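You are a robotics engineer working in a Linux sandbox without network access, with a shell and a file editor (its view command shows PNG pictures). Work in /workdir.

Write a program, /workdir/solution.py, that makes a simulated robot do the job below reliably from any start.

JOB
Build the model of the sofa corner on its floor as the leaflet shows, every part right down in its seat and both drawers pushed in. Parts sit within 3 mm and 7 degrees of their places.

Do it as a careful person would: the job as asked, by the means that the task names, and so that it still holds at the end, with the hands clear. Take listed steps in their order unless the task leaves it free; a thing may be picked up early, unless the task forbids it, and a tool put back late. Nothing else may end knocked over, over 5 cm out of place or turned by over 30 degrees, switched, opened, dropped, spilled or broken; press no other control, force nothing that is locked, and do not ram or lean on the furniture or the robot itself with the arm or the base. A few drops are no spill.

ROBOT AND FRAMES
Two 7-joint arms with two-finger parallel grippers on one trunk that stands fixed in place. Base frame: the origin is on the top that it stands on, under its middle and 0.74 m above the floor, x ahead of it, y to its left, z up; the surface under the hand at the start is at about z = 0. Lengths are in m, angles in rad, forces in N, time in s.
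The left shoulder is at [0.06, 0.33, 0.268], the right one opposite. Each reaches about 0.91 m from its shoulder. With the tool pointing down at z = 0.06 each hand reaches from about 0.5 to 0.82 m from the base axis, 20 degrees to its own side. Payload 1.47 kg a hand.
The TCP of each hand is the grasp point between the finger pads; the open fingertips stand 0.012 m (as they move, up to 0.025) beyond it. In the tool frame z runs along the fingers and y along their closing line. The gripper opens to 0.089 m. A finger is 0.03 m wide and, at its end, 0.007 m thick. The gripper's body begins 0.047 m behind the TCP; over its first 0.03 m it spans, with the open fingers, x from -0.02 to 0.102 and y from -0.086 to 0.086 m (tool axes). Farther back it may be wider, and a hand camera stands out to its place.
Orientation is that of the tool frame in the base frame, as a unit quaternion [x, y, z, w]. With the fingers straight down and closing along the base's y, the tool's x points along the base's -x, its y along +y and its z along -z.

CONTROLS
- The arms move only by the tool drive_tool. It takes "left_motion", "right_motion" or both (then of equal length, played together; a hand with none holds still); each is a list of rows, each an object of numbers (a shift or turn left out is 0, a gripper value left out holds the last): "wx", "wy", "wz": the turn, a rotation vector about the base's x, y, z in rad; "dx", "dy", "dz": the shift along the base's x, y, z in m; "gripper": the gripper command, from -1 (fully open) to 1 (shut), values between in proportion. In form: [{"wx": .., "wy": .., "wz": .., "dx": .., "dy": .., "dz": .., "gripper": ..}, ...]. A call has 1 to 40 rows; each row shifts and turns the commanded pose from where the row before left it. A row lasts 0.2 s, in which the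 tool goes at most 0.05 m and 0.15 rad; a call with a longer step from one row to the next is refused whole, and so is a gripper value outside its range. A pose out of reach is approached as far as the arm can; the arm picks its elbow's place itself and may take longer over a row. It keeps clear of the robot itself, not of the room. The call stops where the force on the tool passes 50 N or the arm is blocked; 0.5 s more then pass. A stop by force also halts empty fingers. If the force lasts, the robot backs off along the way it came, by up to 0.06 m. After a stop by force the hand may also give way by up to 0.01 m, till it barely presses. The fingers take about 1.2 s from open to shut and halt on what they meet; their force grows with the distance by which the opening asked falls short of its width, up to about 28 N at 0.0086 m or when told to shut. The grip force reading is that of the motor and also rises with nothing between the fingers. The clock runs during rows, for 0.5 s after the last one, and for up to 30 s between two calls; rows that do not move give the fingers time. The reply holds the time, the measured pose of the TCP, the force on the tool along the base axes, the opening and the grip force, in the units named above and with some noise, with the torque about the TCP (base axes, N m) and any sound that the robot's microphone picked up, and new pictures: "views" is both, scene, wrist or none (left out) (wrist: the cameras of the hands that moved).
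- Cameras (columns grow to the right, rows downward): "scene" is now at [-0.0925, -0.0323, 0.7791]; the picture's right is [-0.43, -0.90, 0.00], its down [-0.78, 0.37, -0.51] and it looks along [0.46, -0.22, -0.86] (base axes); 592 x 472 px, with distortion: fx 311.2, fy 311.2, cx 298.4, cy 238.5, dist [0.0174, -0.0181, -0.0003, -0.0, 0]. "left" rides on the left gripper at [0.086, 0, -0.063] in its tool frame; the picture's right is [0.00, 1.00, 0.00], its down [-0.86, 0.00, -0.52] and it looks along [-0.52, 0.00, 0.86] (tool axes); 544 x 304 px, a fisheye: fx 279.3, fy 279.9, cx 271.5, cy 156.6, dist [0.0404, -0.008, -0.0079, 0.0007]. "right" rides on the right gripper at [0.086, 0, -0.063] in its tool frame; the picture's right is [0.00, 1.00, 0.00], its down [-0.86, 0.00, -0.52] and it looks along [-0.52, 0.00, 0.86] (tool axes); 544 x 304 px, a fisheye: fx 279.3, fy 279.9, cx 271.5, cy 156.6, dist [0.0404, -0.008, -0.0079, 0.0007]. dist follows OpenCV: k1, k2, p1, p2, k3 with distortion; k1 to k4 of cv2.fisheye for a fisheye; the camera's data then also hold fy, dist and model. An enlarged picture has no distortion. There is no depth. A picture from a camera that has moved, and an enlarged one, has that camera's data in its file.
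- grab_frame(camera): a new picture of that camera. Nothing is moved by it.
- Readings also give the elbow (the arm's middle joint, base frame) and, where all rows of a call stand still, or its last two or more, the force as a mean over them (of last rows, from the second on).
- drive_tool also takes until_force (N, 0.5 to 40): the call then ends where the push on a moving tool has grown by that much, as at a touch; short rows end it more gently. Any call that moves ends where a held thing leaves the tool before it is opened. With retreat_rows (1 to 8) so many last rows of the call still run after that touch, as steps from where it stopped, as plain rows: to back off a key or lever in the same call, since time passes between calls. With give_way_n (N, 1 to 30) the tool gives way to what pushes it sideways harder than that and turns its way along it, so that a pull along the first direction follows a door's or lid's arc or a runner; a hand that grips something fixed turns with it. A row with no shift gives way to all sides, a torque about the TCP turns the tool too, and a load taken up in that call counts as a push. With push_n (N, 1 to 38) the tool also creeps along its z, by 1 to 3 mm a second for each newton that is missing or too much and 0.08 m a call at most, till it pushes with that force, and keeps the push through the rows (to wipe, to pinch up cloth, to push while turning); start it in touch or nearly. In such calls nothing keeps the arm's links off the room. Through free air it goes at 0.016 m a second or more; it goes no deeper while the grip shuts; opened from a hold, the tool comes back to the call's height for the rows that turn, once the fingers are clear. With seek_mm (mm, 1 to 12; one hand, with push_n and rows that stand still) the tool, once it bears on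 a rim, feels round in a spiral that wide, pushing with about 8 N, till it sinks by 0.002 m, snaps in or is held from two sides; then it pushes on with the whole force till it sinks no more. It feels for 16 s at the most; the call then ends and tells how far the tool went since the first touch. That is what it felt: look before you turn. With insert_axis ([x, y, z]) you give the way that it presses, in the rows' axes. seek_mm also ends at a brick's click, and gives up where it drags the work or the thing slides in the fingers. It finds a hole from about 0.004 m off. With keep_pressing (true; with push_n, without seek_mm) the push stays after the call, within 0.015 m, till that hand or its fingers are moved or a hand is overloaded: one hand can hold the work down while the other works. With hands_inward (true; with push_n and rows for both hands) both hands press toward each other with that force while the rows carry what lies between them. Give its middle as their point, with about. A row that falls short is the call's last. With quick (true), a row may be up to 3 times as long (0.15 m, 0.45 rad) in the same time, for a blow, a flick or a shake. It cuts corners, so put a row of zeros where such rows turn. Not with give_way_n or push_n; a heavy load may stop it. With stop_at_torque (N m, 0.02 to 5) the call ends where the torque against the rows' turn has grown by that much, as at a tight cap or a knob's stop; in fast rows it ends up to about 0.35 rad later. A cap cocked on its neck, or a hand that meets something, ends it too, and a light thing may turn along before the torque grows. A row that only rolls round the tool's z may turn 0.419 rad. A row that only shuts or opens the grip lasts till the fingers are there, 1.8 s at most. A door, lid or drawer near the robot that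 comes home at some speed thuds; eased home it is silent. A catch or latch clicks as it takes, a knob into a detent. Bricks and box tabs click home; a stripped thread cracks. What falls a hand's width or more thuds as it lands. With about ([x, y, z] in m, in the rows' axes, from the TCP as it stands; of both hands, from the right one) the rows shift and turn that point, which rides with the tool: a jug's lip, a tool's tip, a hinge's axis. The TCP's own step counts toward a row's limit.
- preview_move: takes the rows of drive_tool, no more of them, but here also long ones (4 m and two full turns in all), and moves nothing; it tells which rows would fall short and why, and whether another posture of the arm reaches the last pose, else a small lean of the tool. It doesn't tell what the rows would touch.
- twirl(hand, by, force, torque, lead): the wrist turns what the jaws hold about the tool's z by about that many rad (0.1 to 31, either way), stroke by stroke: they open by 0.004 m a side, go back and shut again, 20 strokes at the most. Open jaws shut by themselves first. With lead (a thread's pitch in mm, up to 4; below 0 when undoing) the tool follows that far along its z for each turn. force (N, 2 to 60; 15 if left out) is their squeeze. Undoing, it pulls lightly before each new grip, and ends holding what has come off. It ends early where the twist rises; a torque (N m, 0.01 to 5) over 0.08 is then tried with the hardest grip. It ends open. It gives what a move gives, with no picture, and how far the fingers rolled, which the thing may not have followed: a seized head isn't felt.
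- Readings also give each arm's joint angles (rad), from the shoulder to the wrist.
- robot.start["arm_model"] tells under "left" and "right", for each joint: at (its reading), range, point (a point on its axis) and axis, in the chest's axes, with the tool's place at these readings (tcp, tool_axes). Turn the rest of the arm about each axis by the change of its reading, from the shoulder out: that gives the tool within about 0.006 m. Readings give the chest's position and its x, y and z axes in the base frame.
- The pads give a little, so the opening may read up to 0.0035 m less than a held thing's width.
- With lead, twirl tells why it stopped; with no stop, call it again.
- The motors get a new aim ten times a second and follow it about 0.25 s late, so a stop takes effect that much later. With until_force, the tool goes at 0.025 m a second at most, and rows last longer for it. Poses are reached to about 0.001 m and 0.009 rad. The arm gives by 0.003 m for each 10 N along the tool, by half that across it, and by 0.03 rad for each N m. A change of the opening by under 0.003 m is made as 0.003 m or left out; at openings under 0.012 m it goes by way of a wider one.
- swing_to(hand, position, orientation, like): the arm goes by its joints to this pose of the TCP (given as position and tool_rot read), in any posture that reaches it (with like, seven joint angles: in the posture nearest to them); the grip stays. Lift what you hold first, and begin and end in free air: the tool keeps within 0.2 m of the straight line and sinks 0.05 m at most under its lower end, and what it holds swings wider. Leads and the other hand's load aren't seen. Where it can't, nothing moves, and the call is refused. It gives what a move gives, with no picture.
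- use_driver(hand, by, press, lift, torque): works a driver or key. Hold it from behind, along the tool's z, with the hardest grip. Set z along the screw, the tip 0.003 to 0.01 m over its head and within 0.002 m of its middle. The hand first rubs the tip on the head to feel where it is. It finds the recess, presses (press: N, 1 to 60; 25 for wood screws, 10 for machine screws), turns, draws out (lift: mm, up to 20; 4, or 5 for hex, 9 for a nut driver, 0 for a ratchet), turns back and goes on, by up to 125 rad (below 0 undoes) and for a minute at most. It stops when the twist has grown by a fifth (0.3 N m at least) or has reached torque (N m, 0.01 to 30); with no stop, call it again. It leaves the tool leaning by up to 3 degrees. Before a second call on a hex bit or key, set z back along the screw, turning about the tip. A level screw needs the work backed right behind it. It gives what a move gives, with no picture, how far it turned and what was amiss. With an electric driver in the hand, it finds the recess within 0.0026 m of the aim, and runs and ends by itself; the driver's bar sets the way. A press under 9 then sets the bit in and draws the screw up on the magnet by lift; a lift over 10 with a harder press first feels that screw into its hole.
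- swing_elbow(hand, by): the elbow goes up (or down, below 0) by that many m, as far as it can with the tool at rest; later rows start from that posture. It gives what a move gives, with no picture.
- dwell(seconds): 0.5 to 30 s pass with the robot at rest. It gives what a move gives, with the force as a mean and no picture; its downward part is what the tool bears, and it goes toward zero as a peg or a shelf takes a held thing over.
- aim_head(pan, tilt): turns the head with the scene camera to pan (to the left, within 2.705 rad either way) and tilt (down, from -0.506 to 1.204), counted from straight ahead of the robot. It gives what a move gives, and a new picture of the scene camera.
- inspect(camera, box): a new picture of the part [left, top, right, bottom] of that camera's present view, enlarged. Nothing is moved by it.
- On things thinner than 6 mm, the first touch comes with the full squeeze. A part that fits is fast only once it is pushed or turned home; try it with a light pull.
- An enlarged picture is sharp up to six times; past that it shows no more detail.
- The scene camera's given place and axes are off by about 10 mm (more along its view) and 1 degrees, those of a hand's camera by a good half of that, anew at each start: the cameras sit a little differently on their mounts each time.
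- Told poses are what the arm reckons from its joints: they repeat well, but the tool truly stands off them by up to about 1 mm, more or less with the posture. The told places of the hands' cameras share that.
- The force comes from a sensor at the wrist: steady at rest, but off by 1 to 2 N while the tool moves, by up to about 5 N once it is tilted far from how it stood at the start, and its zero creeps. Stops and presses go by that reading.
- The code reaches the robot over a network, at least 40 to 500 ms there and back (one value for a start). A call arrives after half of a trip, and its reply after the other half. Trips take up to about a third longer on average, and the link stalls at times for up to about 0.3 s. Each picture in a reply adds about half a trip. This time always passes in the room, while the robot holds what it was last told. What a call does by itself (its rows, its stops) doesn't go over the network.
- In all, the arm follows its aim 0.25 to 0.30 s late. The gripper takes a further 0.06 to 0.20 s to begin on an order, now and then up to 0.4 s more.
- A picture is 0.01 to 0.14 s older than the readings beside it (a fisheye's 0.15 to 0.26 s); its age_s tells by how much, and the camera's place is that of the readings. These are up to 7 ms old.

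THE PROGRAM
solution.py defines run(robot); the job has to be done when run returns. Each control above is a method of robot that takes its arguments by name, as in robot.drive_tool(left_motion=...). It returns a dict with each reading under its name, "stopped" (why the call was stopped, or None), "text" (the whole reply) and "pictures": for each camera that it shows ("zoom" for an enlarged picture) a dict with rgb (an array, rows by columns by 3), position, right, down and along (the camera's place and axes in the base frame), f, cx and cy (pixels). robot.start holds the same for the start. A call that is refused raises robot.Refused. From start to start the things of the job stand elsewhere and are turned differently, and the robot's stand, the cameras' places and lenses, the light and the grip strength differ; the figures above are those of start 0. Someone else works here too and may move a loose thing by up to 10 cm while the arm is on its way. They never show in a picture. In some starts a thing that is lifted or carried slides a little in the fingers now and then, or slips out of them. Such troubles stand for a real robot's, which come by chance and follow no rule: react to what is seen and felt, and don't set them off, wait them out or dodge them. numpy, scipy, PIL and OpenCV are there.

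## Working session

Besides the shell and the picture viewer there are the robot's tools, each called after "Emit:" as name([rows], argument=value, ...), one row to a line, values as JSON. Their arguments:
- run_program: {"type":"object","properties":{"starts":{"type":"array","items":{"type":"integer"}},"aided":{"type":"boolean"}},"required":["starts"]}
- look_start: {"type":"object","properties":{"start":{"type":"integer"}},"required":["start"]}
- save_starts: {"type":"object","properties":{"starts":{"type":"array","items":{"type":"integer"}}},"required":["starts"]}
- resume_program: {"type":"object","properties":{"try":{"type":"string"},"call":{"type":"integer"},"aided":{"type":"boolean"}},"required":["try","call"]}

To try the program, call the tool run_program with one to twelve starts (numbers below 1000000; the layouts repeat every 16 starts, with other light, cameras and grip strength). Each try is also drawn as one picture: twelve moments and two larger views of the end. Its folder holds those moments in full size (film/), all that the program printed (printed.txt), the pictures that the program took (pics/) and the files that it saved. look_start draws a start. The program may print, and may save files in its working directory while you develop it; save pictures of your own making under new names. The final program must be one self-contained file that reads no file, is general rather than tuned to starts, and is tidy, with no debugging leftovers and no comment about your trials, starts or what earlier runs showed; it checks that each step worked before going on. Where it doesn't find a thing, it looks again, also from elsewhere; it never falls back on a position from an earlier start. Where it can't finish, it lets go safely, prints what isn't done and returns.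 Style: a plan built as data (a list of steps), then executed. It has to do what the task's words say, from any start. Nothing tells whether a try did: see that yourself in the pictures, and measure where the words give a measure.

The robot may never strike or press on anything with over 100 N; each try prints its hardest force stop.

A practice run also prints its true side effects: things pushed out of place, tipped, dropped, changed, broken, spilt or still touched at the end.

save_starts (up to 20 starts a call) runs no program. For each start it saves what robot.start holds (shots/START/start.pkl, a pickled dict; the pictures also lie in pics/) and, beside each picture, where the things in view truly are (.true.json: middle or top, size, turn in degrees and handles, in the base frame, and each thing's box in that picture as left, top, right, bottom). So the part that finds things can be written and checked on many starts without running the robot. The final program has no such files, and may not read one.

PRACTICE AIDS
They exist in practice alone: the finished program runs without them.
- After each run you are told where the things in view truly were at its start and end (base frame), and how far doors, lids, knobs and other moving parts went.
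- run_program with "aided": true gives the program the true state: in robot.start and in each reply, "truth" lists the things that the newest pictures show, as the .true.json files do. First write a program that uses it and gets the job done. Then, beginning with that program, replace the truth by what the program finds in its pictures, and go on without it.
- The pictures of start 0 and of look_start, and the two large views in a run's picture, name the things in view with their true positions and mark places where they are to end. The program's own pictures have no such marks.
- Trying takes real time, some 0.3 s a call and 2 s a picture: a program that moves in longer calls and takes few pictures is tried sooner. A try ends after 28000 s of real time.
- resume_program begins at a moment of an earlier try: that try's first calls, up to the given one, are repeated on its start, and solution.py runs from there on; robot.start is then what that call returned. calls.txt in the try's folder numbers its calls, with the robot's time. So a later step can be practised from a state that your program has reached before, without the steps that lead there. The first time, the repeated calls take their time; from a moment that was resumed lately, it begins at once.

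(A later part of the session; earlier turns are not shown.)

```bash
cd /workdir && cat src/f_sight.py src/fa_spot.py
```

```text
# ---------------------------------------------------------------------------
# Finding the floor, and setting the cameras right by it
# ---------------------------------------------------------------------------

FLOOR_TOP = FLOOR.shape.high[2]


def plan_view(view, image, low, high, z, cell):
    """The picture as seen from straight above, rows along x and columns along y; and where it is known."""
    x, y = np.meshgrid(np.arange(low[0], high[0], cell), np.arange(low[1], high[1], cell), indexing="ij")
    local = apply(inv(view.T), np.stack([x, y, np.full_like(x, z)], -1))
    pixels = view.pixel(local)
    return sample(image, pixels), view.holds(pixels) & (local[..., 2] > 0)


def spot_floor(view, middle, reach, yaws):
    """The pose at which the pattern of the floor's dark holes fits the picture best."""
    cell, half = 3 * MM, 85
    low = np.array(middle[:2]) - reach - half * cell
    grey, known = plan_view(view, view.smooth.mean(2), low, 2 * np.array(middle[:2]) - low, FLOOR_TOP, cell)
    around = cv2.morphologyEx(grey, cv2.MORPH_CLOSE, np.ones((21, 21)))
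    dark = (np.clip(1.3 - 1.5 * grey / (around + 1), 0, 0.8) * known).astype(np.float32)
    best = (-np.inf, None)
    for yaw in yaws:
        pattern = np.zeros((2 * half + 1, 2 * half + 1), np.float32)
        for hole in FLOOR.shape.holes:
            corners = apply(upright(0, 0, 0, yaw), hole)[:, 1::-1] * MM / cell + half
            cv2.fillConvexPoly(pattern, np.round(corners * 8).astype(np.int32), 1.0, shift=3)
        pattern = cv2.GaussianBlur(pattern, (0, 0), 1.0) - cv2.GaussianBlur(pattern, (0, 0), 5.0)
        _, score, _, (column, row) = cv2.minMaxLoc(cv2.matchTemplate(dark, pattern, cv2.TM_CCORR))
        if score > best[0]:
            best = score, upright(*(low + (np.array([row, column]) + half) * cell), 0, yaw)
    return best[1]


def fit_freely(view, shape, pose, slack, widths, cover=()):
    """Fit all six freedoms of a pose in one view; returns the pose and the fit."""
    found = fit([view], shape, lambda v, x: inv(v.T) @ pose @ twist(x), np.zeros(6), slack, cover=cover, widths=widths)
    return pose @ twist(found.x), found


def sight_floor(view, guess, reach, turn):
    """The floor's pose in a view of a camera that may still be off by a centimetre, and the fit."""
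    pose = spot_floor(view, guess[:3, 3], reach, yaw_of(guess) + grid((turn, 2 * DEG))[:, 0])
    for widths in ((4, 3, 2, 1.5), (1.2, 0.8, 0.6, 0.5)):
        pose, found = fit_freely(view, FLOOR.shape, pose, [0.02] * 3 + [0.04] * 3, widths)
    return pose, found


def solve_fix(sightings, floor, slack):
    """From (told camera, floor in the camera's frame) pairs: the camera's fix, the floor, and the misfit of each."""
    marks = np.array(rectangle(20, -20, 30, 240, 160)) * MM

    def misfits(x):
        true = apply(floor @ upright(x[6], x[7], 0, x[8]), marks)
        return np.array([apply(told @ twist(x[:6]) @ local, marks) - true for told, local in sightings])

    x = least_squares(lambda x: np.r_[misfits(x).ravel() / (0.3 * MM), x / slack], np.zeros(9), loss="soft_l1", x_scale=MM).x
    return twist(x[:6]), floor @ upright(x[6], x[7], 0, x[8]), norm(misfits(x), axis=2).mean(1)


def calibrate(views, floor):
    """A hand camera's fix from its views of the floor, the high ones first; also the floor and each view's misfit."""
    slack = np.array([0.01] * 3 + [0.015] * 3 + [0.03, 0.03, 0.05])
    fix, sightings = np.eye(4), {}
    for index in [*range(len(views))] * 2:
        view = views[index]
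        view.T = view.told @ fix
        if len(sightings) < 3:
            pose, found = sight_floor(view, floor, 0.04, 4 * DEG)
        else:
            pose, found = fit_freely(view, FLOOR.shape, floor, [0.003] * 3 + [0.006] * 3, (1.5, 1.0, 0.7, 0.5, 0.4, 0.3))
        sightings.pop(index, None)
        if found.match > 0.8:
            sightings[index] = view.told, inv(view.T) @ pose
        if sightings:
            fix, floor, misfits = solve_fix(list(sightings.values()), floor, slack)
    return fix, floor, misfits if sightings else []


# ---------------------------------------------------------------------------
# Finding the parts by their colours and outlines
# ---------------------------------------------------------------------------

COARSE = 2
KIT_REACH = 0.68      # what lies farther from the floor than this is more likely somebody else's
TINT_NOISE = np.array([0.03, 0.04, 0.25], np.float32)


def tints(colours):
    red, green, blue = np.moveaxis(np.log(colours + 8), -1, 0)
    return np.stack([red - green, green - blue, green], -1)


def table_tint(views, floor):
    """The table's colour in one camera, from round the floor."""
    points = apply(floor, grid((0.3, 0.01), (0.2, 0.01), (0, 1)) + FLOOR.shape.middle * (1, 1, 0))
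    found = []
    for view in views:
        pixels = view.project(points)
        keep = view.holds(pixels) & ~view.covered(points + 1 * MM * UP, [(FLOOR.shape, floor)])
        found.append(sample(view.smooth, pixels)[0][keep])
    return np.median(tints(np.vstack(found)), 0)


class Tinted:
    """A view at half size, as the difference of its colours from the bare table nearby."""

    def __init__(self, view, table):
        self.view, self.maps = view, {}
        tint = tints(view.smooth[::COARSE, ::COARSE]) - table.astype(np.float32)
        ground = 0
        for tolerance in (2.5, 1.2):
            bare = np.exp(-0.5 * (((tint - ground) / (tolerance * TINT_NOISE)) ** 2).sum(2, keepdims=True))
            ground = cv2.GaussianBlur(tint * bare, (0, 0), 10) / (cv2.GaussianBlur(bare, (0, 0), 10)[..., None] + 0.03)
        self.tint = (tint - ground * np.float32((1, 1, 0.5))) / TINT_NOISE

    def likeness(self, kind):
        """From 0 to 1, how much of each pixel has the colour of this kind."""
        for colour in set(kind.colours) - set(self.maps):
            aim = np.float32(colour) / TINT_NOISE
            share = np.clip(self.tint @ aim / (aim @ aim), 0, 1.6)
            stray = norm(self.tint - share[..., None] * aim, axis=2) / (1.5 + 0.2 * share * norm(aim))
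            self.maps[colour] = np.minimum(share, 1) * np.exp(-0.5 * stray ** 2)
        return np.max([self.maps[colour] for colour in kind.colours], 0)

    def on_level(self, pixels, z):
        """Where the lines of sight through these pixels of the half-size picture cross a height."""
        view = self.view
        rays = np.insert((np.atleast_2d(pixels) * COARSE - view.centre) / view.focal, 2, 1, 1) @ view.T[:3, :3].T
        return view.eye + rays * ((z - view.eye[2]) / np.minimum(rays[:, 2:], -0.05))

    def stencil(self, thing):
        """The thing's silhouette less a band round it, and the pixel of its corner."""
        outlines = [self.view.project(cloud) / COARSE for cloud in thing.coloured]
        corner = np.floor(np.vstack(outlines).min(0)).astype(int) - 4
        inside = np.zeros(np.clip(np.ceil(np.vstack(outlines).max(0)).astype(int) + 5 - corner, 1, 600)[::-1], np.uint8)
        for outline in outlines:
            cv2.fillConvexPoly(inside, cv2.convexHull(np.round((outline - corner) * 8).astype(np.int32)), 1, shift=3)
        band = cv2.dilate(inside, np.ones((7, 7))) - inside
        return np.float32(inside / max(inside.sum(), 1) - band / max(band.sum(), 1)), corner

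    def slide(self, thing, likeness, reach):
        """Slide the thing over its support, by up to reach pixels, to where its colour fills it best."""
        stencil, corner = self.stencil(thing)
        size = np.array(stencil.shape[::-1]) + 2 * reach
        patch = cv2.warpAffine(likeness, np.c_[np.eye(2), reach - corner], tuple(size), flags=cv2.INTER_NEAREST)
        _, score, _, place = cv2.minMaxLoc(cv2.matchTemplate(patch, stencil, cv2.TM_CCORR))
        pixel = self.view.project(thing.middle) / COARSE + place - reach
        return score, Thing(thing.kind, shifted(thing.pose, self.on_level(pixel, thing.middle[2])[0] - thing.middle))

    def patches(self, kind, z, cover):
        """Places at this height where the picture has a patch of the kind's colour."""
        likeness = self.likeness(kind)
        scale = self.view.focal[0] / COARSE / (1.3 * (self.view.eye[2] - z))
        size = max(1.0, 0.3 * scale * np.prod(kind.shape.high - kind.shape.low) ** (1 / 3))
        blob = cv2.GaussianBlur(likeness, (0, 0), size) - cv2.GaussianBlur(likeness, (0, 0), 2.5 * size)
        peaks = np.argwhere((blob > 0.12) & (blob == cv2.dilate(blob, np.ones((int(4 * size) | 1,) * 2))))[:, ::-1]
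        points = self.on_level(peaks, z)
        return points[self.view.holds(peaks * COARSE, 4) & in_reach(points) & ~self.view.covered(points, cover)]

    def contrast(self, thing, cover):
        """How much more of its colour lies inside the thing's outline than outside; None if too little is in view."""
        if not self.view.holds(self.view.project(thing.middle)):
            return None
        stencil, corner = self.stencil(thing)
        means, ground = [], FLOOR_TOP if thing.corners[:, 2].min() > FLOOR_TOP / 2 else 0.0
        for part, z, least in ((stencil > 0, thing.middle[2], 0.55), (stencil < 0, ground + 1 * MM, 0.25)):
            pixels = np.argwhere(part)[::1 + part.sum() // 200, ::-1] + corner
            free = self.view.holds(pixels * COARSE) & ~self.view.covered(self.on_level(pixels, z), cover)
            if free.sum() <= least * len(free):
                return None
            means.append(self.likeness(thing.kind)[tuple(pixels[free].T[::-1])].mean())
        return means[0] - means[1]


def in_reach(points):
    return (points[..., 0] > -0.1) & (points[..., 0] < 0.75) & (np.abs(points[..., 1]) < 1.0)


def slid(pose, x):
    """The pose shifted over the table by x[0] and x[1], and turned on the spot by x[2]."""
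    return frame(pose[:3, 3] + (x[0], x[1], 0), upright(0, 0, 0, x[2])[:3, :3] @ pose[:3, :3])


def half_turned(thing):
    about = upright(*thing.middle)
    return Thing(thing.kind, about @ upright(0, 0, 0, np.pi) @ inv(about) @ thing.pose)


def spins_freely(thing):
    return thing.kind.turns == ROUND and abs(thing.pose[2, 2]) > 0.9


def refit(thing, views, cover, reach, turn, widths=(1.2, 0.7, 0.4, 0.3, 0.3)):
    """The thing where its edges fit these views, up to reach and turn from where it was thought to be; and the fit."""
    turn = 1e-6 if spins_freely(thing) else turn
    cell = reach / 8
    steps = grid((reach, cell), (reach, cell), (turn, max(cell / thing.kind.shape.radius, turn / 8)))
    found = fit(views, thing.kind.shape, lambda v, x: inv(v.T) @ slid(thing.pose, x), np.zeros(3), [reach, reach, turn],
                cover=cover, search=(steps, 1.5 * reach + turn * thing.kind.shape.radius, 0.7 * cell), widths=widths)
    return Thing(thing.kind, slid(thing.pose, found.x)), found


def refit_freely(thing, views, cover, slack, widths):
    """The thing with all six freedoms fitted, turned about its middle; and the fit."""
    centre = frame(thing.middle)

    def pose(x):
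        return centre @ twist(x) @ inv(centre) @ thing.pose

    found = fit(views, thing.kind.shape, lambda v, x: inv(v.T) @ pose(x), np.zeros(6), np.repeat(slack, 3), cover, widths=widths)
    return Thing(thing.kind, pose(found.x)), found


def proposals(kind, tinted, cover, fallen):
    """Things of this kind that would explain a patch of colour in one of the views, with their scores."""
    found = []
    supports, rests = ((0.0, FLOOR_TOP), kind.rests) if fallen else ((0.0,), kind.rests[:1 + len(kind.falls)])
    for seen, support, rest in itertools.product(tinted, supports, rests):
        model = Thing(kind, raised(rest, support))
        likeness = seen.likeness(kind)
        sweep = 0 if spins_freely(model) else 360 if kind.turns != 2 or rest is not kind.rests[0] else 180
        for point in seen.patches(kind, model.middle[2], cover):
            reach = int((0.8 if kind.mirrors else 0.5) * kind.shape.radius * seen.view.focal[0] / COARSE / norm(point - seen.view.eye)) + 3
            yaws = np.arange(0, sweep + 1, 10 if kind.shape.radius > 0.05 else 15) * DEG
            turned_ones = [Thing(kind, upright(0, 0, 0, yaw) @ model.pose) for yaw in yaws]
            found.append(max((seen.slide(Thing(kind, shifted(t.pose, point - t.middle)), likeness, reach) for t in turned_ones),
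                             key=lambda pair: pair[0]))
    return sorted((pair for pair in found if pair[0] > 0.25), key=lambda pair: -pair[0])


def alike(a, b, reach, turn):
    """Whether two things of one kind stand much the same."""
    if norm(a.middle - b.middle) > reach:
        return False
    agree = dot(a.pose[:3, :3].T, b.pose[:3, :3].T)
    return agree[2] > np.cos(turn) and (a.kind.turns == ROUND or np.abs(agree).min() > np.cos(turn))


def appraise(thing, tinted, cover, reach=10 * MM, fallen=False):
    """The thing fitted to the views that show it from different sides, and from 0 to 1 how well they bear it out."""
    showing, sides = [], []
    for seen in sorted(tinted, key=lambda t: norm(t.view.project(thing.middle) / t.view.size - 0.5)):
        side = unit(seen.view.eye - thing.middle)
        if len(showing) < 5 and all(side @ other < 0.995 for other in sides) and seen.contrast(thing, cover) is not None:
            showing.append(seen)
            sides.append(side)
    if not showing:
        return 0.0, thing
    views, widths = [seen.view for seen in showing], (2, 1.3, 1)
    thing, found = refit(thing, views, cover, reach, 12 * DEG, widths)
    doubt = False
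    if thing.kind.turns == 1:
        twin, rival = refit(half_turned(thing), views, cover, 3 * MM, 2 * DEG, widths)
        doubt = abs(rival.evidence - found.evidence) < 0.12
        if rival.evidence > found.evidence:
            thing, found = twin, rival
    if fallen and len(views) > 1 and found.match < 0.85:
        leaning, better = refit_freely(thing, views, cover, (0.01, 0.4), (5, 4, 3, 2.5, *widths))
        if better.match > found.match + 0.12:
            thing, found = leaning, better
    thing.doubt = doubt
    contrasts = [seen.contrast(thing, cover) or 0.0 for seen in showing]
    thing.info = ([round(float(c),2) for c in contrasts], round(float(found.match), 2)); thing.views=views
    return np.mean(np.clip([*contrasts, 0.2], 0, 0.6)) / 0.6 * found.match ** 2, thing


def discover(kind, count, tinted, room, fallen=False):
    """Add up to count things of this kind that the views show to the room."""
    cover, taken, tried, rated = room.cover(), room.blocks(), [], []
    for _, thing in proposals(kind, tinted, cover, fallen):
        if len(tried) < 6 + 4 * count + 10 * fallen and not any(alike(thing, t, 7 * MM, 20 * DEG) for t in tried) \
                and clearance(thing.blocks, taken) > -8 * MM:
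            tried.append(thing)
            merit, thing = appraise(thing, tinted, cover, fallen=fallen)
            aside = abs(apply(inv(room.floor.pose), thing.middle)[0])
            merit *= np.interp(aside, (KIT_REACH - 0.08, KIT_REACH), (1, 0.4))
            rated += [(merit * (1.0 if thing.pose[2, 2] > 0.9 or fallen else 0.6), thing)] * bool(merit > 0.15)
    found = []
    LOG.append((kind, [r for r in rated if clearance(r[1].blocks, taken) > -3 * MM]))
    for _, thing in sorted(rated, key=lambda pair: -pair[0]):
        if len(found) < count and clearance(thing.blocks, room.blocks()) > -3 * MM:
            found.append(thing)
            room.things.append(thing)
    return found
```

```bash
cd /workdir && cat src/g_moves.py src/h_survey.py
```

```text
# ---------------------------------------------------------------------------
# What stands on the table, and the arms' ways through it
# ---------------------------------------------------------------------------

TABLE = block((-500, 1500), (-1500, 1500), (-100, 0))
UNKNOWN_HEIGHT = 160    # mm: how tall things are taken to be until they are known
UPWARD, ACROSS, DOWNWARD = slice(0, 7), slice(6, 31), slice(30, 37)


def pointing_down(position, yaw, tilt=0.0):
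    """A tool frame whose camera looks toward yaw; tilt raises its view."""
    return upright(*position, yaw) @ frame(turn=(0, -tilt, 0)) @ DOWN


def ways(foot, start, goal):
    """Paths from one tool frame to another, cheapest first: up, round the arm's foot at one height, and down."""
    along = np.r_[np.zeros(6), np.linspace(0, 1, 25), np.ones(6)]
    ends = np.array([start[:3, 3], goal[:3, 3]]) - foot
    bearing = np.interp(along, (0, 1), np.arctan2(ends[:, 1], ends[:, 0]))
    radius = np.interp(along, (0, 1), norm(ends[:, :2], axis=1))
    short = yaw_of(goal @ inv(start))
    options = []
    for turn in (short, short - np.copysign(2 * np.pi, short)):
        rest = turn_of(upright(0, 0, 0, -turn) @ goal @ inv(start))
        turns = Rotation.from_rotvec(np.outer(along, turn * UP)) * Rotation.from_rotvec(np.outer(along, rest))
        path = np.tile(np.eye(4), (len(along), 1, 1))
        path[:, :3, :3] = turns.as_matrix() @ start[:3, :3]
        low, high = np.sort(ends[:, 2])
        levels = [(low + rise, 0.1 - rise / 4) for rise in (0, 0.03, 0.06, 0.11) if low + rise < high - 0.02]
        levels += [(high + rise, rise) for rise in (0, 0.025, 0.05, 0.09, 0.14, 0.21)]
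        for (level, rise), bulge in itertools.product(levels, (0, 0.08, -0.08, 0.16)):
            r = radius + bulge * np.sqrt(np.abs(np.sin(np.pi * along)))
            z = np.interp(np.arange(len(along)), (0, 6, 30, 36), (ends[0, 2], level, level, ends[1, 2]))
            path[:, :3, 3] = foot + np.c_[r * np.cos(bearing), r * np.sin(bearing), z]
            options.append((rise + 0.6 * abs(bulge) + 0.04 * abs(turn), path.copy()))
    return np.array([path for _, path in sorted(options, key=lambda option: option[0])])


class Room:
    """The things known to be on the table, and the blocks of what is only to be kept clear of."""

    def __init__(self, rig):
        self.things, self.bounds, self.fixtures = [], [], [TABLE, *TRUNK]
        self.fixtures += [arm.chain.column for arm in rig.arms]
        self.wall, self.sides = 1500, (0, 0)

    def of(self, kind):
        return [thing for thing in self.things if thing.kind is kind]

    def loose(self, kind):
        return [thing for thing in self.of(kind) if not thing.seated]

    @property
    def floor(self):
        return self.of(FLOOR)[0]

    def blocks(self, without=()):
        return [*self.fixtures, *self.bounds, *(b for t in self.things if t not in without for b in t.blocks)]

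    def fence(self):
        """Keep clear of the wall, and of whatever stands to either side of the known things."""
        across = np.vstack([thing.corners for thing in self.things if not thing.seated])[:, 1] / MM
        self.sides = min(self.sides[0], across.min() - 65), max(self.sides[1], across.max() + 65)
        self.bounds = []
        for side in (-1500, self.sides[0]), (self.sides[1], 1500):
            self.bounds += [block((-100, self.wall), side, (0, UNKNOWN_HEIGHT)), block((self.wall - 150, self.wall), side, (0, 280))]

    def add_wall(self, leaflet):
        self.wall = apply(leaflet.pose, (0, 0.175, 0))[0] / MM
        self.fixtures.append(block((self.wall, 1500), (-1500, 1500), (0, 1500)))

    def cover(self, without=()):
        return [(t.kind.shape, t.pose) for t in self.things if t not in without]


class Mover:
    """Plans and makes the arms' moves. One arm works while the other is parked."""

    def __init__(self, rig, room):
        self.rig, self.room = rig, room

    def robot_blocks(self, arm):
        """The trunk, the parked arm, and this one's own column."""
        other = self.rig.other(arm)
        parked = np.vstack([other.chain.links(other.parking)[0],
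                            carried(other.chain.forward(other.parking)[0][0], hand_blocks(OPEN))])
        parked[:, 4, 0] += 0.008
        return [*TRUNK, *parked, arm.chain.column]

    def obstacles(self, arm, without=()):
        return [*self.room.blocks(without), *self.robot_blocks(arm)]

    def arm_room(self, arm, q, obstacles):
        """The least of the links' clearance and of the joints' leeway (0.1 rad counting as 0.01 m)."""
        flat = q.reshape(-1, 7)
        links = clearance(arm.chain.links(flat)[:, 4:], obstacles) - 0.004
        return np.minimum(links, 0.1 * (arm.chain.leeway(flat) - 0.03)).reshape(q.shape[:-1])

    def routes(self, arm, start, q, goal, gap=OPEN, load=None):
        """The open paths to a tool frame with their last postures. load is a thing and its pose in the tool frame."""
        obstacles = self.obstacles(arm, load[:1] if load else ())
        paths = ways(arm.chain.foot, start, goal)
        aside = np.minimum(*(norm(paths[..., :2, 3] - end[:2, 3], axis=2) for end in (start, goal)))
        need = np.full(aside.shape, 1 * MM)
        need[:, ACROSS] = np.minimum(3 * MM + 0.3 * aside[:, ACROSS], 12 * MM)
        room = clearance(carried(paths, hand_blocks(gap)), obstacles) - need
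        room[:, :6] -= np.minimum(room[:, :1] - 1 * MM, 0)
        if load:
            cargo = carried(paths[:, 6:] @ load[1], load[0].kind.bulk)
            room[:, 6:] = np.minimum(room[:, 6:], clearance(cargo, obstacles) - need[:, 6:])
        paths = paths[room.min(1) >= 0]
        if not len(paths):
            return []
        postures, miss = arm.chain.follow(paths, q)
        room = self.arm_room(arm, postures, obstacles)
        good = (miss < 1 * MM) & (room[:, -1] >= 0) & (room.min(1) >= np.minimum(room[:, 0] - 2 * MM, 0))
        return list(zip(paths[good], postures[good, -1]))

    def go(self, arm, goal, gap=OPEN, load=None):
        """Bring the tool to a frame; False if there is no way."""
        self.park(self.rig.other(arm))
        for path, _ in self.routes(arm, arm.aim, arm.q, goal, gap, load)[:6]:
            if arm.can_follow(path[1:]):
                stopped = arm.drive(path[UPWARD], path[ACROSS], path[DOWNWARD], rest=2, pace=0.03 if load else 0.045,
                                    grip=None if load else gap)
                if stopped:
                    raise Trouble(f"the {arm.name} arm was stopped: {stopped}")
                return True
        return False

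    def rise(self, arm):
        """Bring the empty hand up to where it can swing."""
        high = arm.chain.forward(arm.chain.above(arm.aim))[0][0]
        climb = high[2, 3] - arm.aim[2, 3]
        if climb < 0.02:
            return
        if norm((arm.aim[:3, 3] - arm.chain.foot)[:2]) > 0.3 and arm.can_follow([raised(arm.aim, climb)]):
            arm.drive(raised(arm.aim, climb), rest=0)
        elif not self.go(arm, high, arm.gap):
            arm.drive(raised(shifted(arm.aim, -0.06 * arm.aim[:3, 2]), 0.08), rest=0)

    def approaches(self, arm, goal, gap):
        """The routes to a tool frame from the poised posture above it."""
        above = arm.chain.above(goal)
        return self.routes(arm, arm.chain.forward(above)[0][0], above, goal, gap)

    def visit(self, arm, goal, gap=OPEN):
        """Bring the empty hand to a tool frame from a fresh posture above it; False if there is no way."""
        if not self.approaches(arm, goal, gap):
            return False
        self.park(self.rig.other(arm))
        self.rise(arm)
        arm.swing(arm.chain.above(goal))
        return self.go(arm, goal, gap)

    def line(self, arm, start, q, goal):
        """The posture at the end of a straight move, or None if the arm can't make it."""
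        path = np.array(paced([start, goal], 0.02))
        postures, miss = arm.chain.follow(path[None], q)
        return postures[0, -1] if miss[0] < 1 * MM and self.arm_room(arm, postures, self.obstacles(arm)).min() >= 0 else None

    def park(self, arm):
        if not arm.parked:
            self.rise(arm)
            arm.swing(arm.parking)
            arm.parked = True

    def park_both(self):
        """Park first the arm that has less far to go."""
        for arm in sorted(self.rig.arms, key=lambda a: abs(a.q[0] - a.parking[0])):
            self.park(arm)

    @property
    def working_arms(self):
        return [arm for arm in self.rig.arms if arm.table_tint is not None]


# ---------------------------------------------------------------------------
# Looking round the table
# ---------------------------------------------------------------------------

STOCK = {WINDOW: 1, BASE: 1, BACK: 1, SIDEBOARD: 1, LEG_RACK: 1, TOP: 1, PAD: 2, ARMREST: 2, DRAWER: 2,
         STAND: 1, VASE: 1, SHADE: 1, TRESTLE: 2, LEG: 4}
HEAD_TILT = 1.04
CALIBRATION_VIEWS = (((-110, -90, 220), -2.4), ((110, -80, 230), -0.3), ((-20, 60, 220), 1.8),     # place over the floor, yaw
                     ((90, 30, 130), 0.8), ((-90, 10, 130), -1.3), ((0, -90, 120), -2.6))


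class Surveyor:
    """Finds out what stands where."""

    def __init__(self, rig, room, mover):
        self.rig, self.room, self.mover = rig, room, mover

    def find_floor(self):
        """Find the floor with the head camera."""
        self.mover.park_both()
        for pan in (0.0, -0.5, 0.5):
            view = self.rig.turn_head(pan, HEAD_TILT)
            guess = spot_floor(view, (0.35, 0), np.array([0.25, 0.55]), np.arange(0, 360, 3) * DEG)
            pose, found = sight_floor(self.rig.picture(apply(guess, FLOOR.shape.middle), 2.5), guess, 0.02, 4 * DEG)
            if found.match > 0.7:
                self.room.things.append(Thing(FLOOR, upright(*guess[:2, 3], 0, yaw_of(pose))))
                return
        raise Trouble("the model's floor is not to be seen")

    def calibrate_hands(self):
        """Set both hand cameras right by views of the floor from several sides."""
        floor, height = self.room.floor, (0, UNKNOWN_HEIGHT)
        (left, front, _), (right, rear, _) = FLOOR.shape.low / MM, FLOOR.shape.high / MM
        unknown = list(carried(floor.pose, [block((-900, left), (-400, 400), height), block((right, 900), (-400, 400), height),
                                            block((left, right), (rear, 400), height), block((left, right), (-400, front), height),
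                                            block((-900, 900), (rear + 150, 400), (0, 900))]))
        self.room.fixtures += unknown
        for arm in sorted(self.rig.arms, key=lambda a: -norm(a.chain.foot - floor.middle)):
            side, views = np.sign(arm.chain.foot[1]), []
            for (x, y, z), yaw in CALIBRATION_VIEWS:
                for nearer, higher in ((0, 0), (50, 0), (-60, 0), (100, 0), (100, 50), (170, 50), (240, 50)):
                    place = apply(floor.pose, np.array((side * (x - nearer), y, z + higher)) * MM)
                    if self.mover.visit(arm, pointing_down(place, side * yaw)):
                        views.append(arm.wide_picture())
                        break
            fix, pose, misfits = calibrate(views, floor.pose)
            print(arm.name, len(views), np.round(np.array(misfits) * 1e3, 2))
            if len(misfits) < 3 or np.median(misfits) > 1 * MM:
                print(f"The {arm.name} hand's camera could not be set right; that hand stays idle.")
                continue
            arm.fix, floor.pose, arm.table_tint = fix, pose, table_tint(views, pose)
        del self.room.fixtures[-len(unknown):]

    def calibrate_head(self):
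        self.mover.park_both()
        floor, views, sightings = self.room.floor, [], []
        for pan in (0.4, 0.0, -0.4):
            self.rig.turn_head(pan + np.arctan2(floor.middle[1], floor.middle[0] + 0.1), HEAD_TILT)
            views.append(self.rig.picture(floor.middle, 3))
            pose, found = sight_floor(views[-1], floor.pose, 0.04, 4 * DEG)
            if found.match > 0.7:
                sightings.append((views[-1].told, inv(views[-1].T) @ pose))
        if sightings:
            self.rig.head_fix = solve_fix(sightings, floor.pose, np.array([0.01] * 3 + [0.015] * 3 + [1e-5] * 3))[0]
        self.rig.table_tint = table_tint(views, floor.pose)

    def find_leaflet(self):
        """Find the leaflet on its stand behind the floor, and by it the wall."""
        near = self.room.floor.pose @ upright(0.05, 0.19)
        view = self.rig.turn_head(float(np.arctan2(near[1, 3], near[0, 3] + 0.1)), HEAD_TILT - 0.15)
        view.cover = self.robot_cover()
        guesses = [Thing(LEAFLET, near @ upright(x, y)) for x, y in grid((0.2, 0.05), (0.05, 0.05))]
        leaflet, result = max((refit(guess, [view], (), 0.032, 8 * DEG, (8, 5, 4)) for guess in guesses), key=lambda pair: pair[1].evidence)
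        say("leaflet", leaflet.middle * 1e3, result.match, result.seen)
        self.room.things.append(leaflet)
        self.room.add_wall(leaflet)

    def robot_cover(self, looking=None):
        """The robot's own links, as they hide the table from the head or from this arm's hand."""
        blocks = list(TRUNK)
        for arm in self.rig.arms:
            links, hand = arm.chain.links(arm.q)[0], carried(arm.tool, hand_blocks(arm.gap))
            blocks += [*links[:4], *hand[6:8]] if arm is looking else [*links, *hand]
        return as_cover(blocks)

    def head_views(self, places):
        self.mover.park_both()
        found, cover = [], self.robot_cover()
        for place in places:
            if not self.rig.head.holds(self.rig.head.project(np.array(place)), 110) or not found:
                self.rig.turn_head(float(np.arctan2(place[1], place[0] + 0.1)), HEAD_TILT)
            view = self.rig.picture(np.array(place), 3)
            view.cover = cover
            found.append(Tinted(view, self.rig.table_tint))
        return found

    def hand_view(self, arm):
        view = arm.wide_picture()
        view.cover += self.robot_cover(arm)
        return Tinted(view, arm.table_tint)

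    def views_all_round(self, offset=0.0):
        """Views of the whole table from the head and from both hands; offset shifts the hands' viewpoints."""
        middle = self.room.floor.middle
        found = self.head_views([(x, middle[1] + y, 0) for y in (0.45, 0.15, -0.15, -0.45) for x in (0.18, 0.48)])
        for arm in self.mover.working_arms:
            for count, bearing in enumerate(np.arange(-1.4, 1.41, 0.35) + offset):
                above = arm.chain.forward(arm.chain.poised(bearing))[0][0][:3, 3]
                if abs(above[1] - middle[1]) < KIT_REACH + 0.05 and above[1] * np.sign(arm.chain.foot[1]) > -0.1:
                    inward = pointing_down(above, bearing + np.pi + 0.35 * (-1) ** count, -0.1)
                    outward = pointing_down(above, bearing, -0.2)
                    for tool in (inward, outward)[:2 - count % 2]:
                        if self.mover.visit(arm, tool):
                            found.append(self.hand_view(arm))
        return found

    def close_views(self, place, count, height=0.2):
        """Views of a place by the hands, from different sides."""
        found, sides = [], []
        for arm in sorted(self.mover.working_arms, key=lambda a: abs(norm((place - a.chain.foot)[:2]) - 0.4) + 0.1 * a.parked):
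            bearing = np.arctan2(*(place - arm.chain.foot)[1::-1])
            for tilt, turn in itertools.product((0.0, 0.35), (0, 2.1, -2.1, 1.05, -1.05, 2.8, -2.8)):
                back = (height + 0.063) * np.tan(0.45 + tilt) - 0.086 - 0.063 * np.sin(tilt)
                tool = pointing_down(apply(upright(*place[:2], height, bearing + turn), (-back, 0, 0)), bearing + turn, tilt)
                side = unit(arm.camera(tool)[:3, 3] - place)
                if len(found) < count and all(side @ other < 0.93 for other in sides) and self.mover.visit(arm, tool):
                    found.append(self.hand_view(arm))
                    sides.append(side)
        return found

    def absent(self, tinted):
        """The loose parts that these views should show and don't."""
        gone = []
        for thing in self.room.things:
            if thing.kind.grips and not thing.seated:
                contrasts = [c for c in (seen.contrast(thing, self.room.cover([thing])) for seen in tinted) if c is not None]
                if contrasts and max(contrasts) < 0.25:
                    say("faint", thing.kind.name, (thing.middle * 1e3).round(), np.array(contrasts))
                gone += [thing] * bool(contrasts and max(contrasts) < 0.06)
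        return gone

    def settle_doubt(self, thing):
        """Tell the front of a part from its back by a closer look."""
        merit, seen = appraise(thing, self.close_views(thing.middle, 3, 0.17), self.room.cover([thing]), 5 * MM)
        say("doubt", thing.kind.name, merit, yaw_of(seen.pose @ inv(thing.pose)) / DEG, seen.doubt)
        thing.pose, thing.doubt = seen.pose if merit > 0.3 else thing.pose, False

    def seen_at(self, thing, views):
        """The thing as these views show it near its pose, or None where they don't; and how much of it they take in."""
        found, result = refit_freely(thing, views, self.room.cover([thing]), (2 * MM, 0.03), (2, 1.3, 1, 0.8))
        say("seen at", thing.kind.name, result.x * 1e3, result.match, result.seen)
        return found if result.match > 0.6 else None, result.seen

    def look_again(self, lost, seat):
        """Find a part that has gone missing: in its seat, round where it was last known to be, or anywhere."""
        self.room.things = [thing for thing in self.room.things if thing is not lost]
        place = lost.middle * (1, 1, 0.5)
        tinted = self.close_views(place, 3)
        for thing in self.absent(tinted):
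            self.room.things.remove(thing)
        if norm(seat[:3, 3] - lost.pose[:3, 3]) < 0.06:
            thing, _ = self.seen_at(Thing(lost.kind, seat), [seen.view for seen in tinted])
            self.room.things += [thing] * bool(thing)
        self.add_missing(tinted, True)
        for k, t in enumerate(tinted):
            show("again", t.view, [x for x in self.room.things if x.kind in STOCK and not x.seated][::-1])
        self.take_stock(tinted)

    def unseated(self):
        """The seated parts that views of the model should show and don't."""
        floor, gone = self.room.floor, []
        views = [seen.view for x in (-0.07, 0.1) for seen in self.close_views(apply(floor.pose, (x, -0.02, 0.07)), 3, 0.24)]
        for thing in [thing for thing in self.room.things if thing.seated]:
            results = [refit_freely(thing, [view], self.room.cover([thing]), (1.5 * MM, 0.01), (2, 1.3, 1))[1] for view in views]
            say("review", thing.kind.name, *(f"{r.match:.2f}/{r.seen:.2f}" for r in results))
        for view in views:
            show("review", view, [thing for thing in self.room.things if thing.seated])
        return gone

    def missing(self):
        return {kind: count - len(self.room.of(kind)) for kind, count in STOCK.items() if count > len(self.room.of(kind))}

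    def add_missing(self, tinted, fallen):
        for kind, count in self.missing().items():
            for thing in discover(kind, count, tinted, self.room, fallen):
                say("found", kind.name, thing.middle * 1e3, thing.pose[2, :3], yaw_of(thing.pose) / DEG, thing.info)
                if kind is WINDOW and not self.room.of(WINDOW_RACK):
                    self.room.things.append(Thing(WINDOW_RACK, thing.pose @ inv(WINDOW.rests[0])))

    def survey(self):
        """Take the first stock, and set the leaflet's place right by the same views."""
        tinted, leaflet = self.views_all_round(), self.room.of(LEAFLET)[0]
        found, result = refit(leaflet, [seen.view for seen in tinted], (), 0.012, 3 * DEG, (8, 5, 4))
        say("leaflet", (found.middle - leaflet.middle) * 1e3, result.match)
        leaflet.pose = found.pose
        self.add_missing(tinted, False)
        self.take_stock(tinted, False, (0.17, 0.09))

    def take_stock(self, tinted=(), fallen=True, offsets=(0.0, 0.17)):
        """Find all parts of the kit, looking again from elsewhere for those not seen at first."""
        for offset in offsets:
            if self.missing():
                tinted = [*tinted, *self.views_all_round(offset)]
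                self.add_missing(tinted, fallen)
        self.room.fence()
```

```bash
cd /workdir && cat src/i_grasp.py
```

```text
# ---------------------------------------------------------------------------
# Choosing the hand, the grasp and the way for carrying a part
# ---------------------------------------------------------------------------

PAD_HALF, PAD_LENGTH = 15 * MM, 30 * MM
STEEPEST = 62 * DEG
MARGINS = {9 * MM: 0.0, 5 * MM: 0.15, 2.5 * MM: 0.5}      # how far each finger stands off the part, and the cost
LEAST_ROOM = 1.4 * MM
BERTHS = 21 * MM, 8 * MM    # the room between the hand and the robot's body: what it always allows, and what it may
REGRIP = 4.0            # the cost of one more carry


@dataclass
class Holds:
    """Ways to hold a part: tool frames in its frame, with the width gripped, the cost and a number for each orientation."""
    frames: np.ndarray
    widths: np.ndarray
    costs: np.ndarray
    groups: np.ndarray


@functools.cache
def holds_of(kind):
    found, group = [], 0
    for rank, (axis, *ranges) in enumerate(kind.grips):
        low, high = np.array(ranges).T * MM
        width, size = high[axis] - low[axis], (high - low) * (np.arange(3) != axis)
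        cells = np.clip(size // MM, 1, 40).astype(int)
        face = (np.indices(cells).reshape(3, -1).T + 0.5) / cells * size - size / 2
        area = np.prod(np.delete(size, axis))
        signs = (1,) if kind.turns == ROUND and axis != Z else BOTH
        angles = (0,) if kind.turns == ROUND and axis == Z else np.arange(0, 360, 15) * DEG
        for sign, angle in itertools.product(signs, angles):
            y = sign * np.eye(3)[axis]
            z = Rotation.from_rotvec(angle * y).apply(np.roll(y, 1))
            turn = np.c_[np.cross(y, z), y, z]
            across, _, along = (face @ turn).T
            spacing = max(4 * MM if area > 100e-6 else 2 * MM, across.max() / 10)
            shift, tip = grid((min(across.max() + 9 * MM, 0.05), spacing), (14 * MM, 2 * MM)).T
            tip = tip + 18 * MM - np.abs(size @ np.abs(z)) / 2
            touch = (np.abs(across - shift[:, None]) < PAD_HALF) & (np.abs(along - tip[:, None] + PAD_LENGTH / 2) < PAD_LENGTH / 2)
            share = touch.mean(1) * area / min(area, 420e-6)
            middle = touch @ face / np.maximum(touch.sum(1, keepdims=True), 1)
            lever = norm((middle + (low + high) / 2 - kind.shape.middle)[:, :2], axis=1)
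            cost = 1.5 * np.clip(1 - share, 0, 1) + lever / 0.04 + 0.4 * np.abs(middle @ turn[:, 0] - shift) / PAD_HALF + 0.4 * rank
            cost += 0.2 * np.abs(tip - middle @ z - 9 * MM) / PAD_LENGTH
            frames = np.tile(frame(turn=turn), (len(tip), 1, 1))
            frames[:, :3, 3] = (low + high) / 2 + np.outer(shift, turn[:, 0]) + np.outer(tip - fingertip(width), z)
            good = touch.mean(1) > min(0.5, 45e-6 / area)
            for gap in (width + 2 * MM, width + 10 * MM):
                good &= clearance(carried(frames, hand_blocks(gap)), kind.blocks, 2 * MM) > 0.4 * MM
            good &= clearance(carried(frames, hand_blocks(width)[6:]), kind.blocks, 6 * MM) > 5 * MM
            found.append((frames[good], np.full(good.sum(), width), cost[good], np.full(good.sum(), group)))
            group += 1
    return Holds(*map(np.concatenate, zip(*found)))


def spins(turns):
    count = 24 if turns == ROUND else turns
    return np.array([upright(0, 0, 0, 2 * np.pi * k / count) for k in range(count)])


def hand_room(tools, gaps, obstacles, far=8 * MM):
    """The least clearance of the hand at these frames, with the fingers at any of the gaps."""
    return np.min([clearance(carried(tools, hand_blocks(gap)), obstacles, far) for gap in gaps], 0)


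def stances(tools, widths, obstacles):
    """The cost of standing at each tool frame (a row for each hold), and the best opening of the fingers there."""
    tilt = np.arccos(np.clip(-tools[..., 2, 2], -1, 1))
    lean = np.abs(tools[..., 2, 1])
    usable = (tilt < STEEPEST) & (lean < 0.55)
    costs, openings = np.full(usable.shape, np.inf), np.zeros(usable.shape)
    for width in np.unique(widths):
        these = usable & (widths == width)[:, None]
        height, shut = hand_room(tools[these], [width], [TABLE]), hand_room(tools[these], [width], obstacles)
        for margin, price in MARGINS.items():
            gap = min(width + 2 * margin, OPEN)
            room = np.minimum(shut, hand_room(tools[these], [gap], obstacles))
            low = np.minimum(height, hand_room(tools[these], [gap], [TABLE]))
            cost = price + 1.2 * (1 - room / (8 * MM)) ** 2 + 0.6 * np.clip(1 - low / (4 * MM), 0, 1) + (1.2 * tilt + 3 * lean)[these]
            cost[np.minimum(room, low) < LEAST_ROOM] = np.inf
            openings[these] = np.where(cost < costs[these], gap, openings[these])
            costs[these] = np.minimum(cost, costs[these])
    return costs, openings


def outlook(kind, pose, turns, usable, obstacles):
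    """The tool frames of the usable holds on a part at this pose, a column for each turn; their costs and openings."""
    holds = holds_of(kind)
    tools = pose @ spins(turns) @ holds.frames[usable, None]
    return tools, *stances(tools, holds.widths[usable], obstacles)


@functools.cache
def table_holds(kind):
    """For each way that a part can rest, the holds in which it can be taken from the bare table."""
    every = np.arange(len(holds_of(kind).costs))
    return [every[np.isfinite(outlook(kind, rest, own_turns(kind), every, [])[1]).any(1)] for rest in kind.rests]


def own_turns(kind):
    """In how many turns a loose part may be taken to stand."""
    return ROUND if kind.turns == ROUND else 1


def shoving_tools(thing, way):
    """Frames of the shut hand with its tip on a flat thing's top or on the ground behind the thing; and their costs."""
    low, high = thing.corners[:, 2].min(), thing.corners[:, 2].max()
    rear = thing.middle - way * ((thing.middle - thing.corners) @ way).max()
    points = [(*(rear - back * MM * way)[:2], low) for back in (11, 20)]
    points += [(*thing.middle[:2], high)] * bool(high - low < 0.7 * np.median(thing.kind.shape.high - thing.kind.shape.low))
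    stands = list(itertools.product(points, np.arange(0, 360, 30) * DEG, (0, -0.35, 0.35, -0.6, 0.7, 1.0)))
    tools = np.array([pointing_down(point, yaw, tilt) @ frame((16 * MM * np.sign(tilt), 0, -fingertip(0))) for point, yaw, tilt in stands])
    clear = hand_room(raised(tools, 3 * MM), [0.0], thing.blocks) > 2 * MM
    return tools[clear], np.array([abs(tilt) + 0.5 * (point[2] == low) for point, _, tilt in stands])[clear]


@dataclass
class Target:
    """Where a part is to go: its pose, the way of its last straight move, and in how many turns it may stand there."""
    pose: np.ndarray
    turns: int
    entry: np.ndarray


@dataclass
class Carry:
    arm: Arm
    thing: Thing
    width: float
    spin: np.ndarray        # how a round thing is taken to be turned where it stands
    hold: np.ndarray        # the tool in the thing's frame
    opening: float
    look: float             # how far above the grasp the hand stops to look
    landing: np.ndarray     # the thing's pose at the end
    standoff: np.ndarray    # from there to where the carrying ends
    release: float
    names: tuple            # of its two ends, so that one that fails is not tried again
    origin: np.ndarray = None   # where the thing was taken from

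    @property
    def grasp(self):
        return self.thing.pose @ self.spin @ self.hold


class Planner:
    def __init__(self, room, mover):
        self.room, self.mover = room, mover
        self.barred, self.berth = set(), BERTHS[0]

    def begin(self, bold=False):
        """Forget what has been tried. A bold planner also tries grasps close to the robot's body."""
        self.barred, self.berth = set(), BERTHS[bold]

    def reach_costs(self, arm, tools, costs, openings, groups):
        """The costs of these stances with what is awkward in them for this arm, and its last joint's angle."""
        costs, obstacles = costs.copy(), self.mover.obstacles(arm)
        for gap in np.unique(openings[np.isfinite(costs)]):
            these = np.isfinite(costs) & (openings == gap)
            room = hand_room(tools[these], [gap], self.mover.robot_blocks(arm), 0.03)
            costs[these] += np.where(room > self.berth, np.interp(room, (0, BERTHS[0], 0.03), (12, 1, 0)), np.inf)
        result, roll = np.full(costs.shape, np.inf), np.zeros(costs.shape)
        cells = [(rows, rows[costs[rows, column].argmin()], column) for rows in (np.flatnonzero(groups == g) for g in np.unique(groups))
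                 for column in range(costs.shape[1]) if np.isfinite(costs[rows, column]).any()]
        if cells:
            goals = np.array([tools[row, column] for _, row, column in cells])
            q, miss = arm.chain.solve(goals, arm.chain.above(goals), 14)
            room = self.mover.arm_room(arm, q, obstacles)
            reach = norm(arm.chain.forward(q)[1][:, 4] - arm.chain.points[0], axis=1)
            cost = np.clip(1 - room / 0.02, 0, 1) + np.clip(reach - 0.5, 0, 1) / 0.2 + 0.1 * np.abs(q[:, 6]) + 0.15 * arm.parked
            for (rows, _, column), c, angle in zip(cells, np.where((miss < 1 * MM) & (room >= 0), cost, np.inf), q[:, 6]):
                result[rows, column], roll[rows, column] = c, angle
        return costs + result, roll

    def standoff(self, thing, target):
        """The shortest step back from the target that leaves the thing clear of everything."""
        obstacles = self.room.blocks([thing])
        for more in np.arange(12, 120, 4) * MM:
            step = -target.entry - more * unit(target.entry)
            if clearance(carried(shifted(target.pose, step), thing.kind.bulk), obstacles) > 6 * MM:
                break
        return step

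    def options(self, thing, target):
        """The grasps that suit both ends, best first."""
        kind, holds, obstacles = thing.kind, holds_of(thing.kind), self.room.blocks([thing])[1:]
        usable = np.arange(len(holds.costs))
        picks, pick_costs, openings = outlook(kind, thing.pose, own_turns(kind), usable, obstacles)
        usable = usable[np.isfinite(pick_costs).any(1)]
        places, place_costs, releases = outlook(kind, target.pose, target.turns, usable, obstacles)
        picks, pick_costs, openings, groups = picks[usable], pick_costs[usable], openings[usable], holds.groups[usable]
        pick_costs[np.isinf(place_costs).all(1)] = np.inf
        place_costs += 1.0 * np.clip(places[..., :3, 0] @ unit(target.entry) * (target.entry[2] == 0), 0, 1)
        standoff, found = self.standoff(thing, target), []
        for arm in self.mover.working_arms:
            pick, pick_roll = self.reach_costs(arm, picks, pick_costs, openings, groups)
            place, place_roll = self.reach_costs(arm, places, place_costs, releases, groups)
            for rows in (np.flatnonzero(groups == group) for group in np.unique(groups)):
                total = ((holds.costs[usable[rows], None] + pick[rows])[:, :, None] + place[rows, None]
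                         + 0.1 * np.abs(pick_roll[rows, :, None] - place_roll[rows, None]))
                found += [(total[:, i, j].min(), arm, rows[total[:, i, j].argmin()], i, j) for i, j in np.argwhere(np.isfinite(total).any(0))]
        for _, arm, row, i, j in sorted(found, key=lambda option: option[0]):
            width, hold = holds.widths[usable[row]], holds.frames[usable[row]]
            names = [(arm, width, *(np.round(tool[:3].ravel() * 6))) for tool in (picks[row, i], places[row, j])]
            yield Carry(arm, thing, width, spins(own_turns(kind))[i], hold, openings[row, i], 0.0,
                        target.pose @ spins(target.turns)[j], standoff, releases[row, j], ((thing, *names[0]), names[1]))

    def carry(self, thing, target, tries=14):
        """A way to take the thing to the target in one grasp, or None."""
        barred = set()
        for carry in self.options(thing, target):
            if (barred | self.barred).isdisjoint(carry.names):
                q = self.reach_grasp(carry)
                if q is not None and self.reach_landing(carry, q):
                    return carry
                barred.add(carry.names[q is not None])
                if len(barred) >= tries:
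                    break
        return None

    def reach_grasp(self, carry):
        """The arm's posture at the grasp if it gets there, by way of a halt above it."""
        arm, grasp = carry.arm, carry.grasp
        tips = apply(grasp, (0, 0, fingertip(carry.opening)))[2]
        for above in (0.035, 0.06, 0.02, 0.1):
            carry.look = carry.thing.corners[:, 2].max() + above - tips
            for _, q in self.mover.approaches(arm, raised(grasp, carry.look), carry.opening)[:1]:
                return self.mover.line(arm, raised(grasp, carry.look), q, grasp)
        return None

    def reach_landing(self, carry, q):
        place = carry.landing @ carry.hold
        hover = shifted(place, carry.standoff)
        routes = self.mover.routes(carry.arm, carry.grasp, q, hover, carry.width, (carry.thing, inv(carry.hold)))
        return any(self.mover.line(carry.arm, hover, q, place) is not None for _, q in routes[:2])

    def free_spots(self, thing, near):
        """Points on the bare table with room round them, those near a point first."""
        spots = grid((0.24, 0.03), (0.6, 0.03), (0, 1)) + (0.34, 0, 0)
        posts = capsule(spots, spots + 0.15 * UP, thing.kind.shape.radius)[:, None]
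        room = clearance(posts, self.room.blocks([thing])[1:], 0.09)
        chosen = []
        for index in np.argsort(norm(spots - near, axis=1) - 5 * room):
            if len(chosen) < 4 and room[index] > 0.01 and all(norm(spots[index] - other) > 0.1 for other in chosen):
                chosen.append(spots[index])
        return chosen

    def prospects(self, thing, pose, turns, usable):
        """The cost of each arm's taking the thing in each hold at this pose, the hold's own cost halved."""
        holds = holds_of(thing.kind)
        tools, costs, openings = outlook(thing.kind, pose, turns, usable, self.room.blocks([thing])[1:])
        result = np.full((len(self.mover.working_arms), len(holds.costs)), np.inf, np.float32)
        for row, arm in zip(result, self.mover.working_arms):
            row[usable] = self.reach_costs(arm, tools, costs, openings, holds.groups[usable])[0].min(1)
        return (result + holds.costs / 2).ravel()

    def stopovers(self, thing, target, rest_count):
        """Places on the table by way of which the thing gets to the target, best first; and which lead straight there."""
        kind, turns = thing.kind, own_turns(thing.kind)
        every = np.arange(len(holds_of(kind).costs))
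        here, goal = self.prospects(thing, thing.pose, turns, every), self.prospects(thing, target.pose, target.turns, every)
        between = np.array([0.42, np.clip((thing.middle[1] + target.pose[1, 3]) / 2, -0.2, 0.2), 0])
        places, costs = [], []
        for spot, rest in itertools.product(self.free_spots(thing, between), range(rest_count)):
            model = Thing(kind, kind.rests[rest])
            for yaw in (0,) if spins_freely(model) else np.array((-90, 0, 90, 180)) * DEG:
                pose = upright(*spot, yaw) @ model.pose
                if tuple(np.round(pose.ravel(), 2)) not in self.barred:
                    places.append(Target(pose, turns, -2 * MM * UP))
                    costs.append(self.prospects(thing, pose, turns, table_holds(kind)[rest]) + 0.2 * (rest > len(kind.falls)))
        costs = np.reshape(costs, (len(places), len(here)))
        direct = to_go = (costs + goal).min(1)
        links = np.array([(costs + other).min(1) for other in costs]) + REGRIP
        for _ in range(3 * bool(places)):
            to_go = np.minimum(to_go, (links + to_go).min(1))
        total = (costs + here).min(1) + to_go
        return [(places[k], to_go[k] == direct[k]) for k in np.argsort(total)[:np.isfinite(total).sum()]]

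    def could_go_on(self, thing, place, target):
        """Whether the thing could be taken to the target from another place."""
        pose, thing.pose = thing.pose, place.pose
        try:
            return self.carry(thing, target, 4) is not None
        finally:
            thing.pose = pose

    def detour(self, thing, target):
        """A carry to a free place from which the target is easier to reach, or None."""
        for rest_count in (1, len(thing.kind.rests))[int(thing.pose[2, 2] < 0.9):]:
            for place, direct in self.stopovers(thing, target, rest_count)[:8]:
                carry = self.carry(thing, place, 4)
                if carry and (not direct or self.could_go_on(thing, place, target)):
                    self.barred.add(tuple(np.round(place.pose.ravel(), 2)))
                    return carry
        return None

    def sweeps(self, thing):
        """The short, free ways over its support after which the thing can be gripped, best first, as frames along each."""
        holds, obstacles = holds_of(thing.kind), self.room.blocks([thing])[1:]
        steps = grid((0.06, 0.015), (0.06, 0.015), (0, 1))
        sweeps = np.array([[frame(share * step) for share in np.linspace(0, 1, 6)] for step in steps if norm(step) > 0.02])
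        gaps = clearance(carried(sweeps @ raised(thing.pose, 2 * MM), thing.kind.bulk), obstacles)
        sweeps = sweeps[(gaps >= np.minimum(gaps[:, :1] - 0.2 * MM, 4 * MM)).all(1)]
        usable = np.flatnonzero(np.isfinite(outlook(thing.kind, thing.pose, 1, slice(None), [])[1]))
        usable = usable[::1 + len(usable) // 300]
        tools = sweeps[:, -1] @ thing.pose @ holds.frames[usable, None]
        costs = stances(tools, holds.widths[usable], obstacles)[0] + holds.costs[usable, None]
        costs += 60 * (0.06 - hand_room(tools, [OPEN / 2], [*TRUNK, *(arm.chain.column for arm in self.mover.rig.arms)], 0.06))
        costs = costs.min(0, initial=np.inf) + 10 * norm(sweeps[:, -1, :3, 3], axis=1)
        return sweeps[np.argsort(costs)[:np.isfinite(costs).sum()]]

    def shove(self, thing):
        """A way to shift the thing with the shut fingers to where the hand has more room, or None."""
        obstacles = self.room.blocks([thing])[1:]
        for sweep in self.sweeps(thing)[:12]:
            tools, costs = shoving_tools(thing, unit(sweep[-1, :3, 3]))
            room = hand_room(raised(sweep[:, None] @ tools, 4 * MM), [0.0], obstacles).min(0)
            costs = np.where(room > 2.5 * MM, costs - room / (8 * MM), np.inf)
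            ends, found = np.stack([tools, sweep[-1] @ tools], 1), []
            for arm in self.mover.working_arms:
                total = self.reach_costs(arm, ends, np.c_[costs, costs], np.zeros(ends.shape[:2]), np.arange(len(ends)))[0].sum(1)
                found += [(cost, arm, tool) for cost, tool in zip(total, tools) if cost < np.inf]
            for _, arm, tool in sorted(found, key=lambda option: option[0])[:5]:
                name = (thing, arm, *np.round(tool[:3].ravel() * 6))
                carry = Carry(arm, thing, 0.0, np.eye(4), inv(thing.pose) @ tool, 0.0, 0.0, sweep[-1] @ thing.pose, 0 * UP, 0.0, (name, name))
                q = None if name in self.barred else self.reach_grasp(carry)
                if q is not None and self.mover.line(arm, tool, q, sweep[-1] @ tool) is not None:
                    return carry
        return None
```

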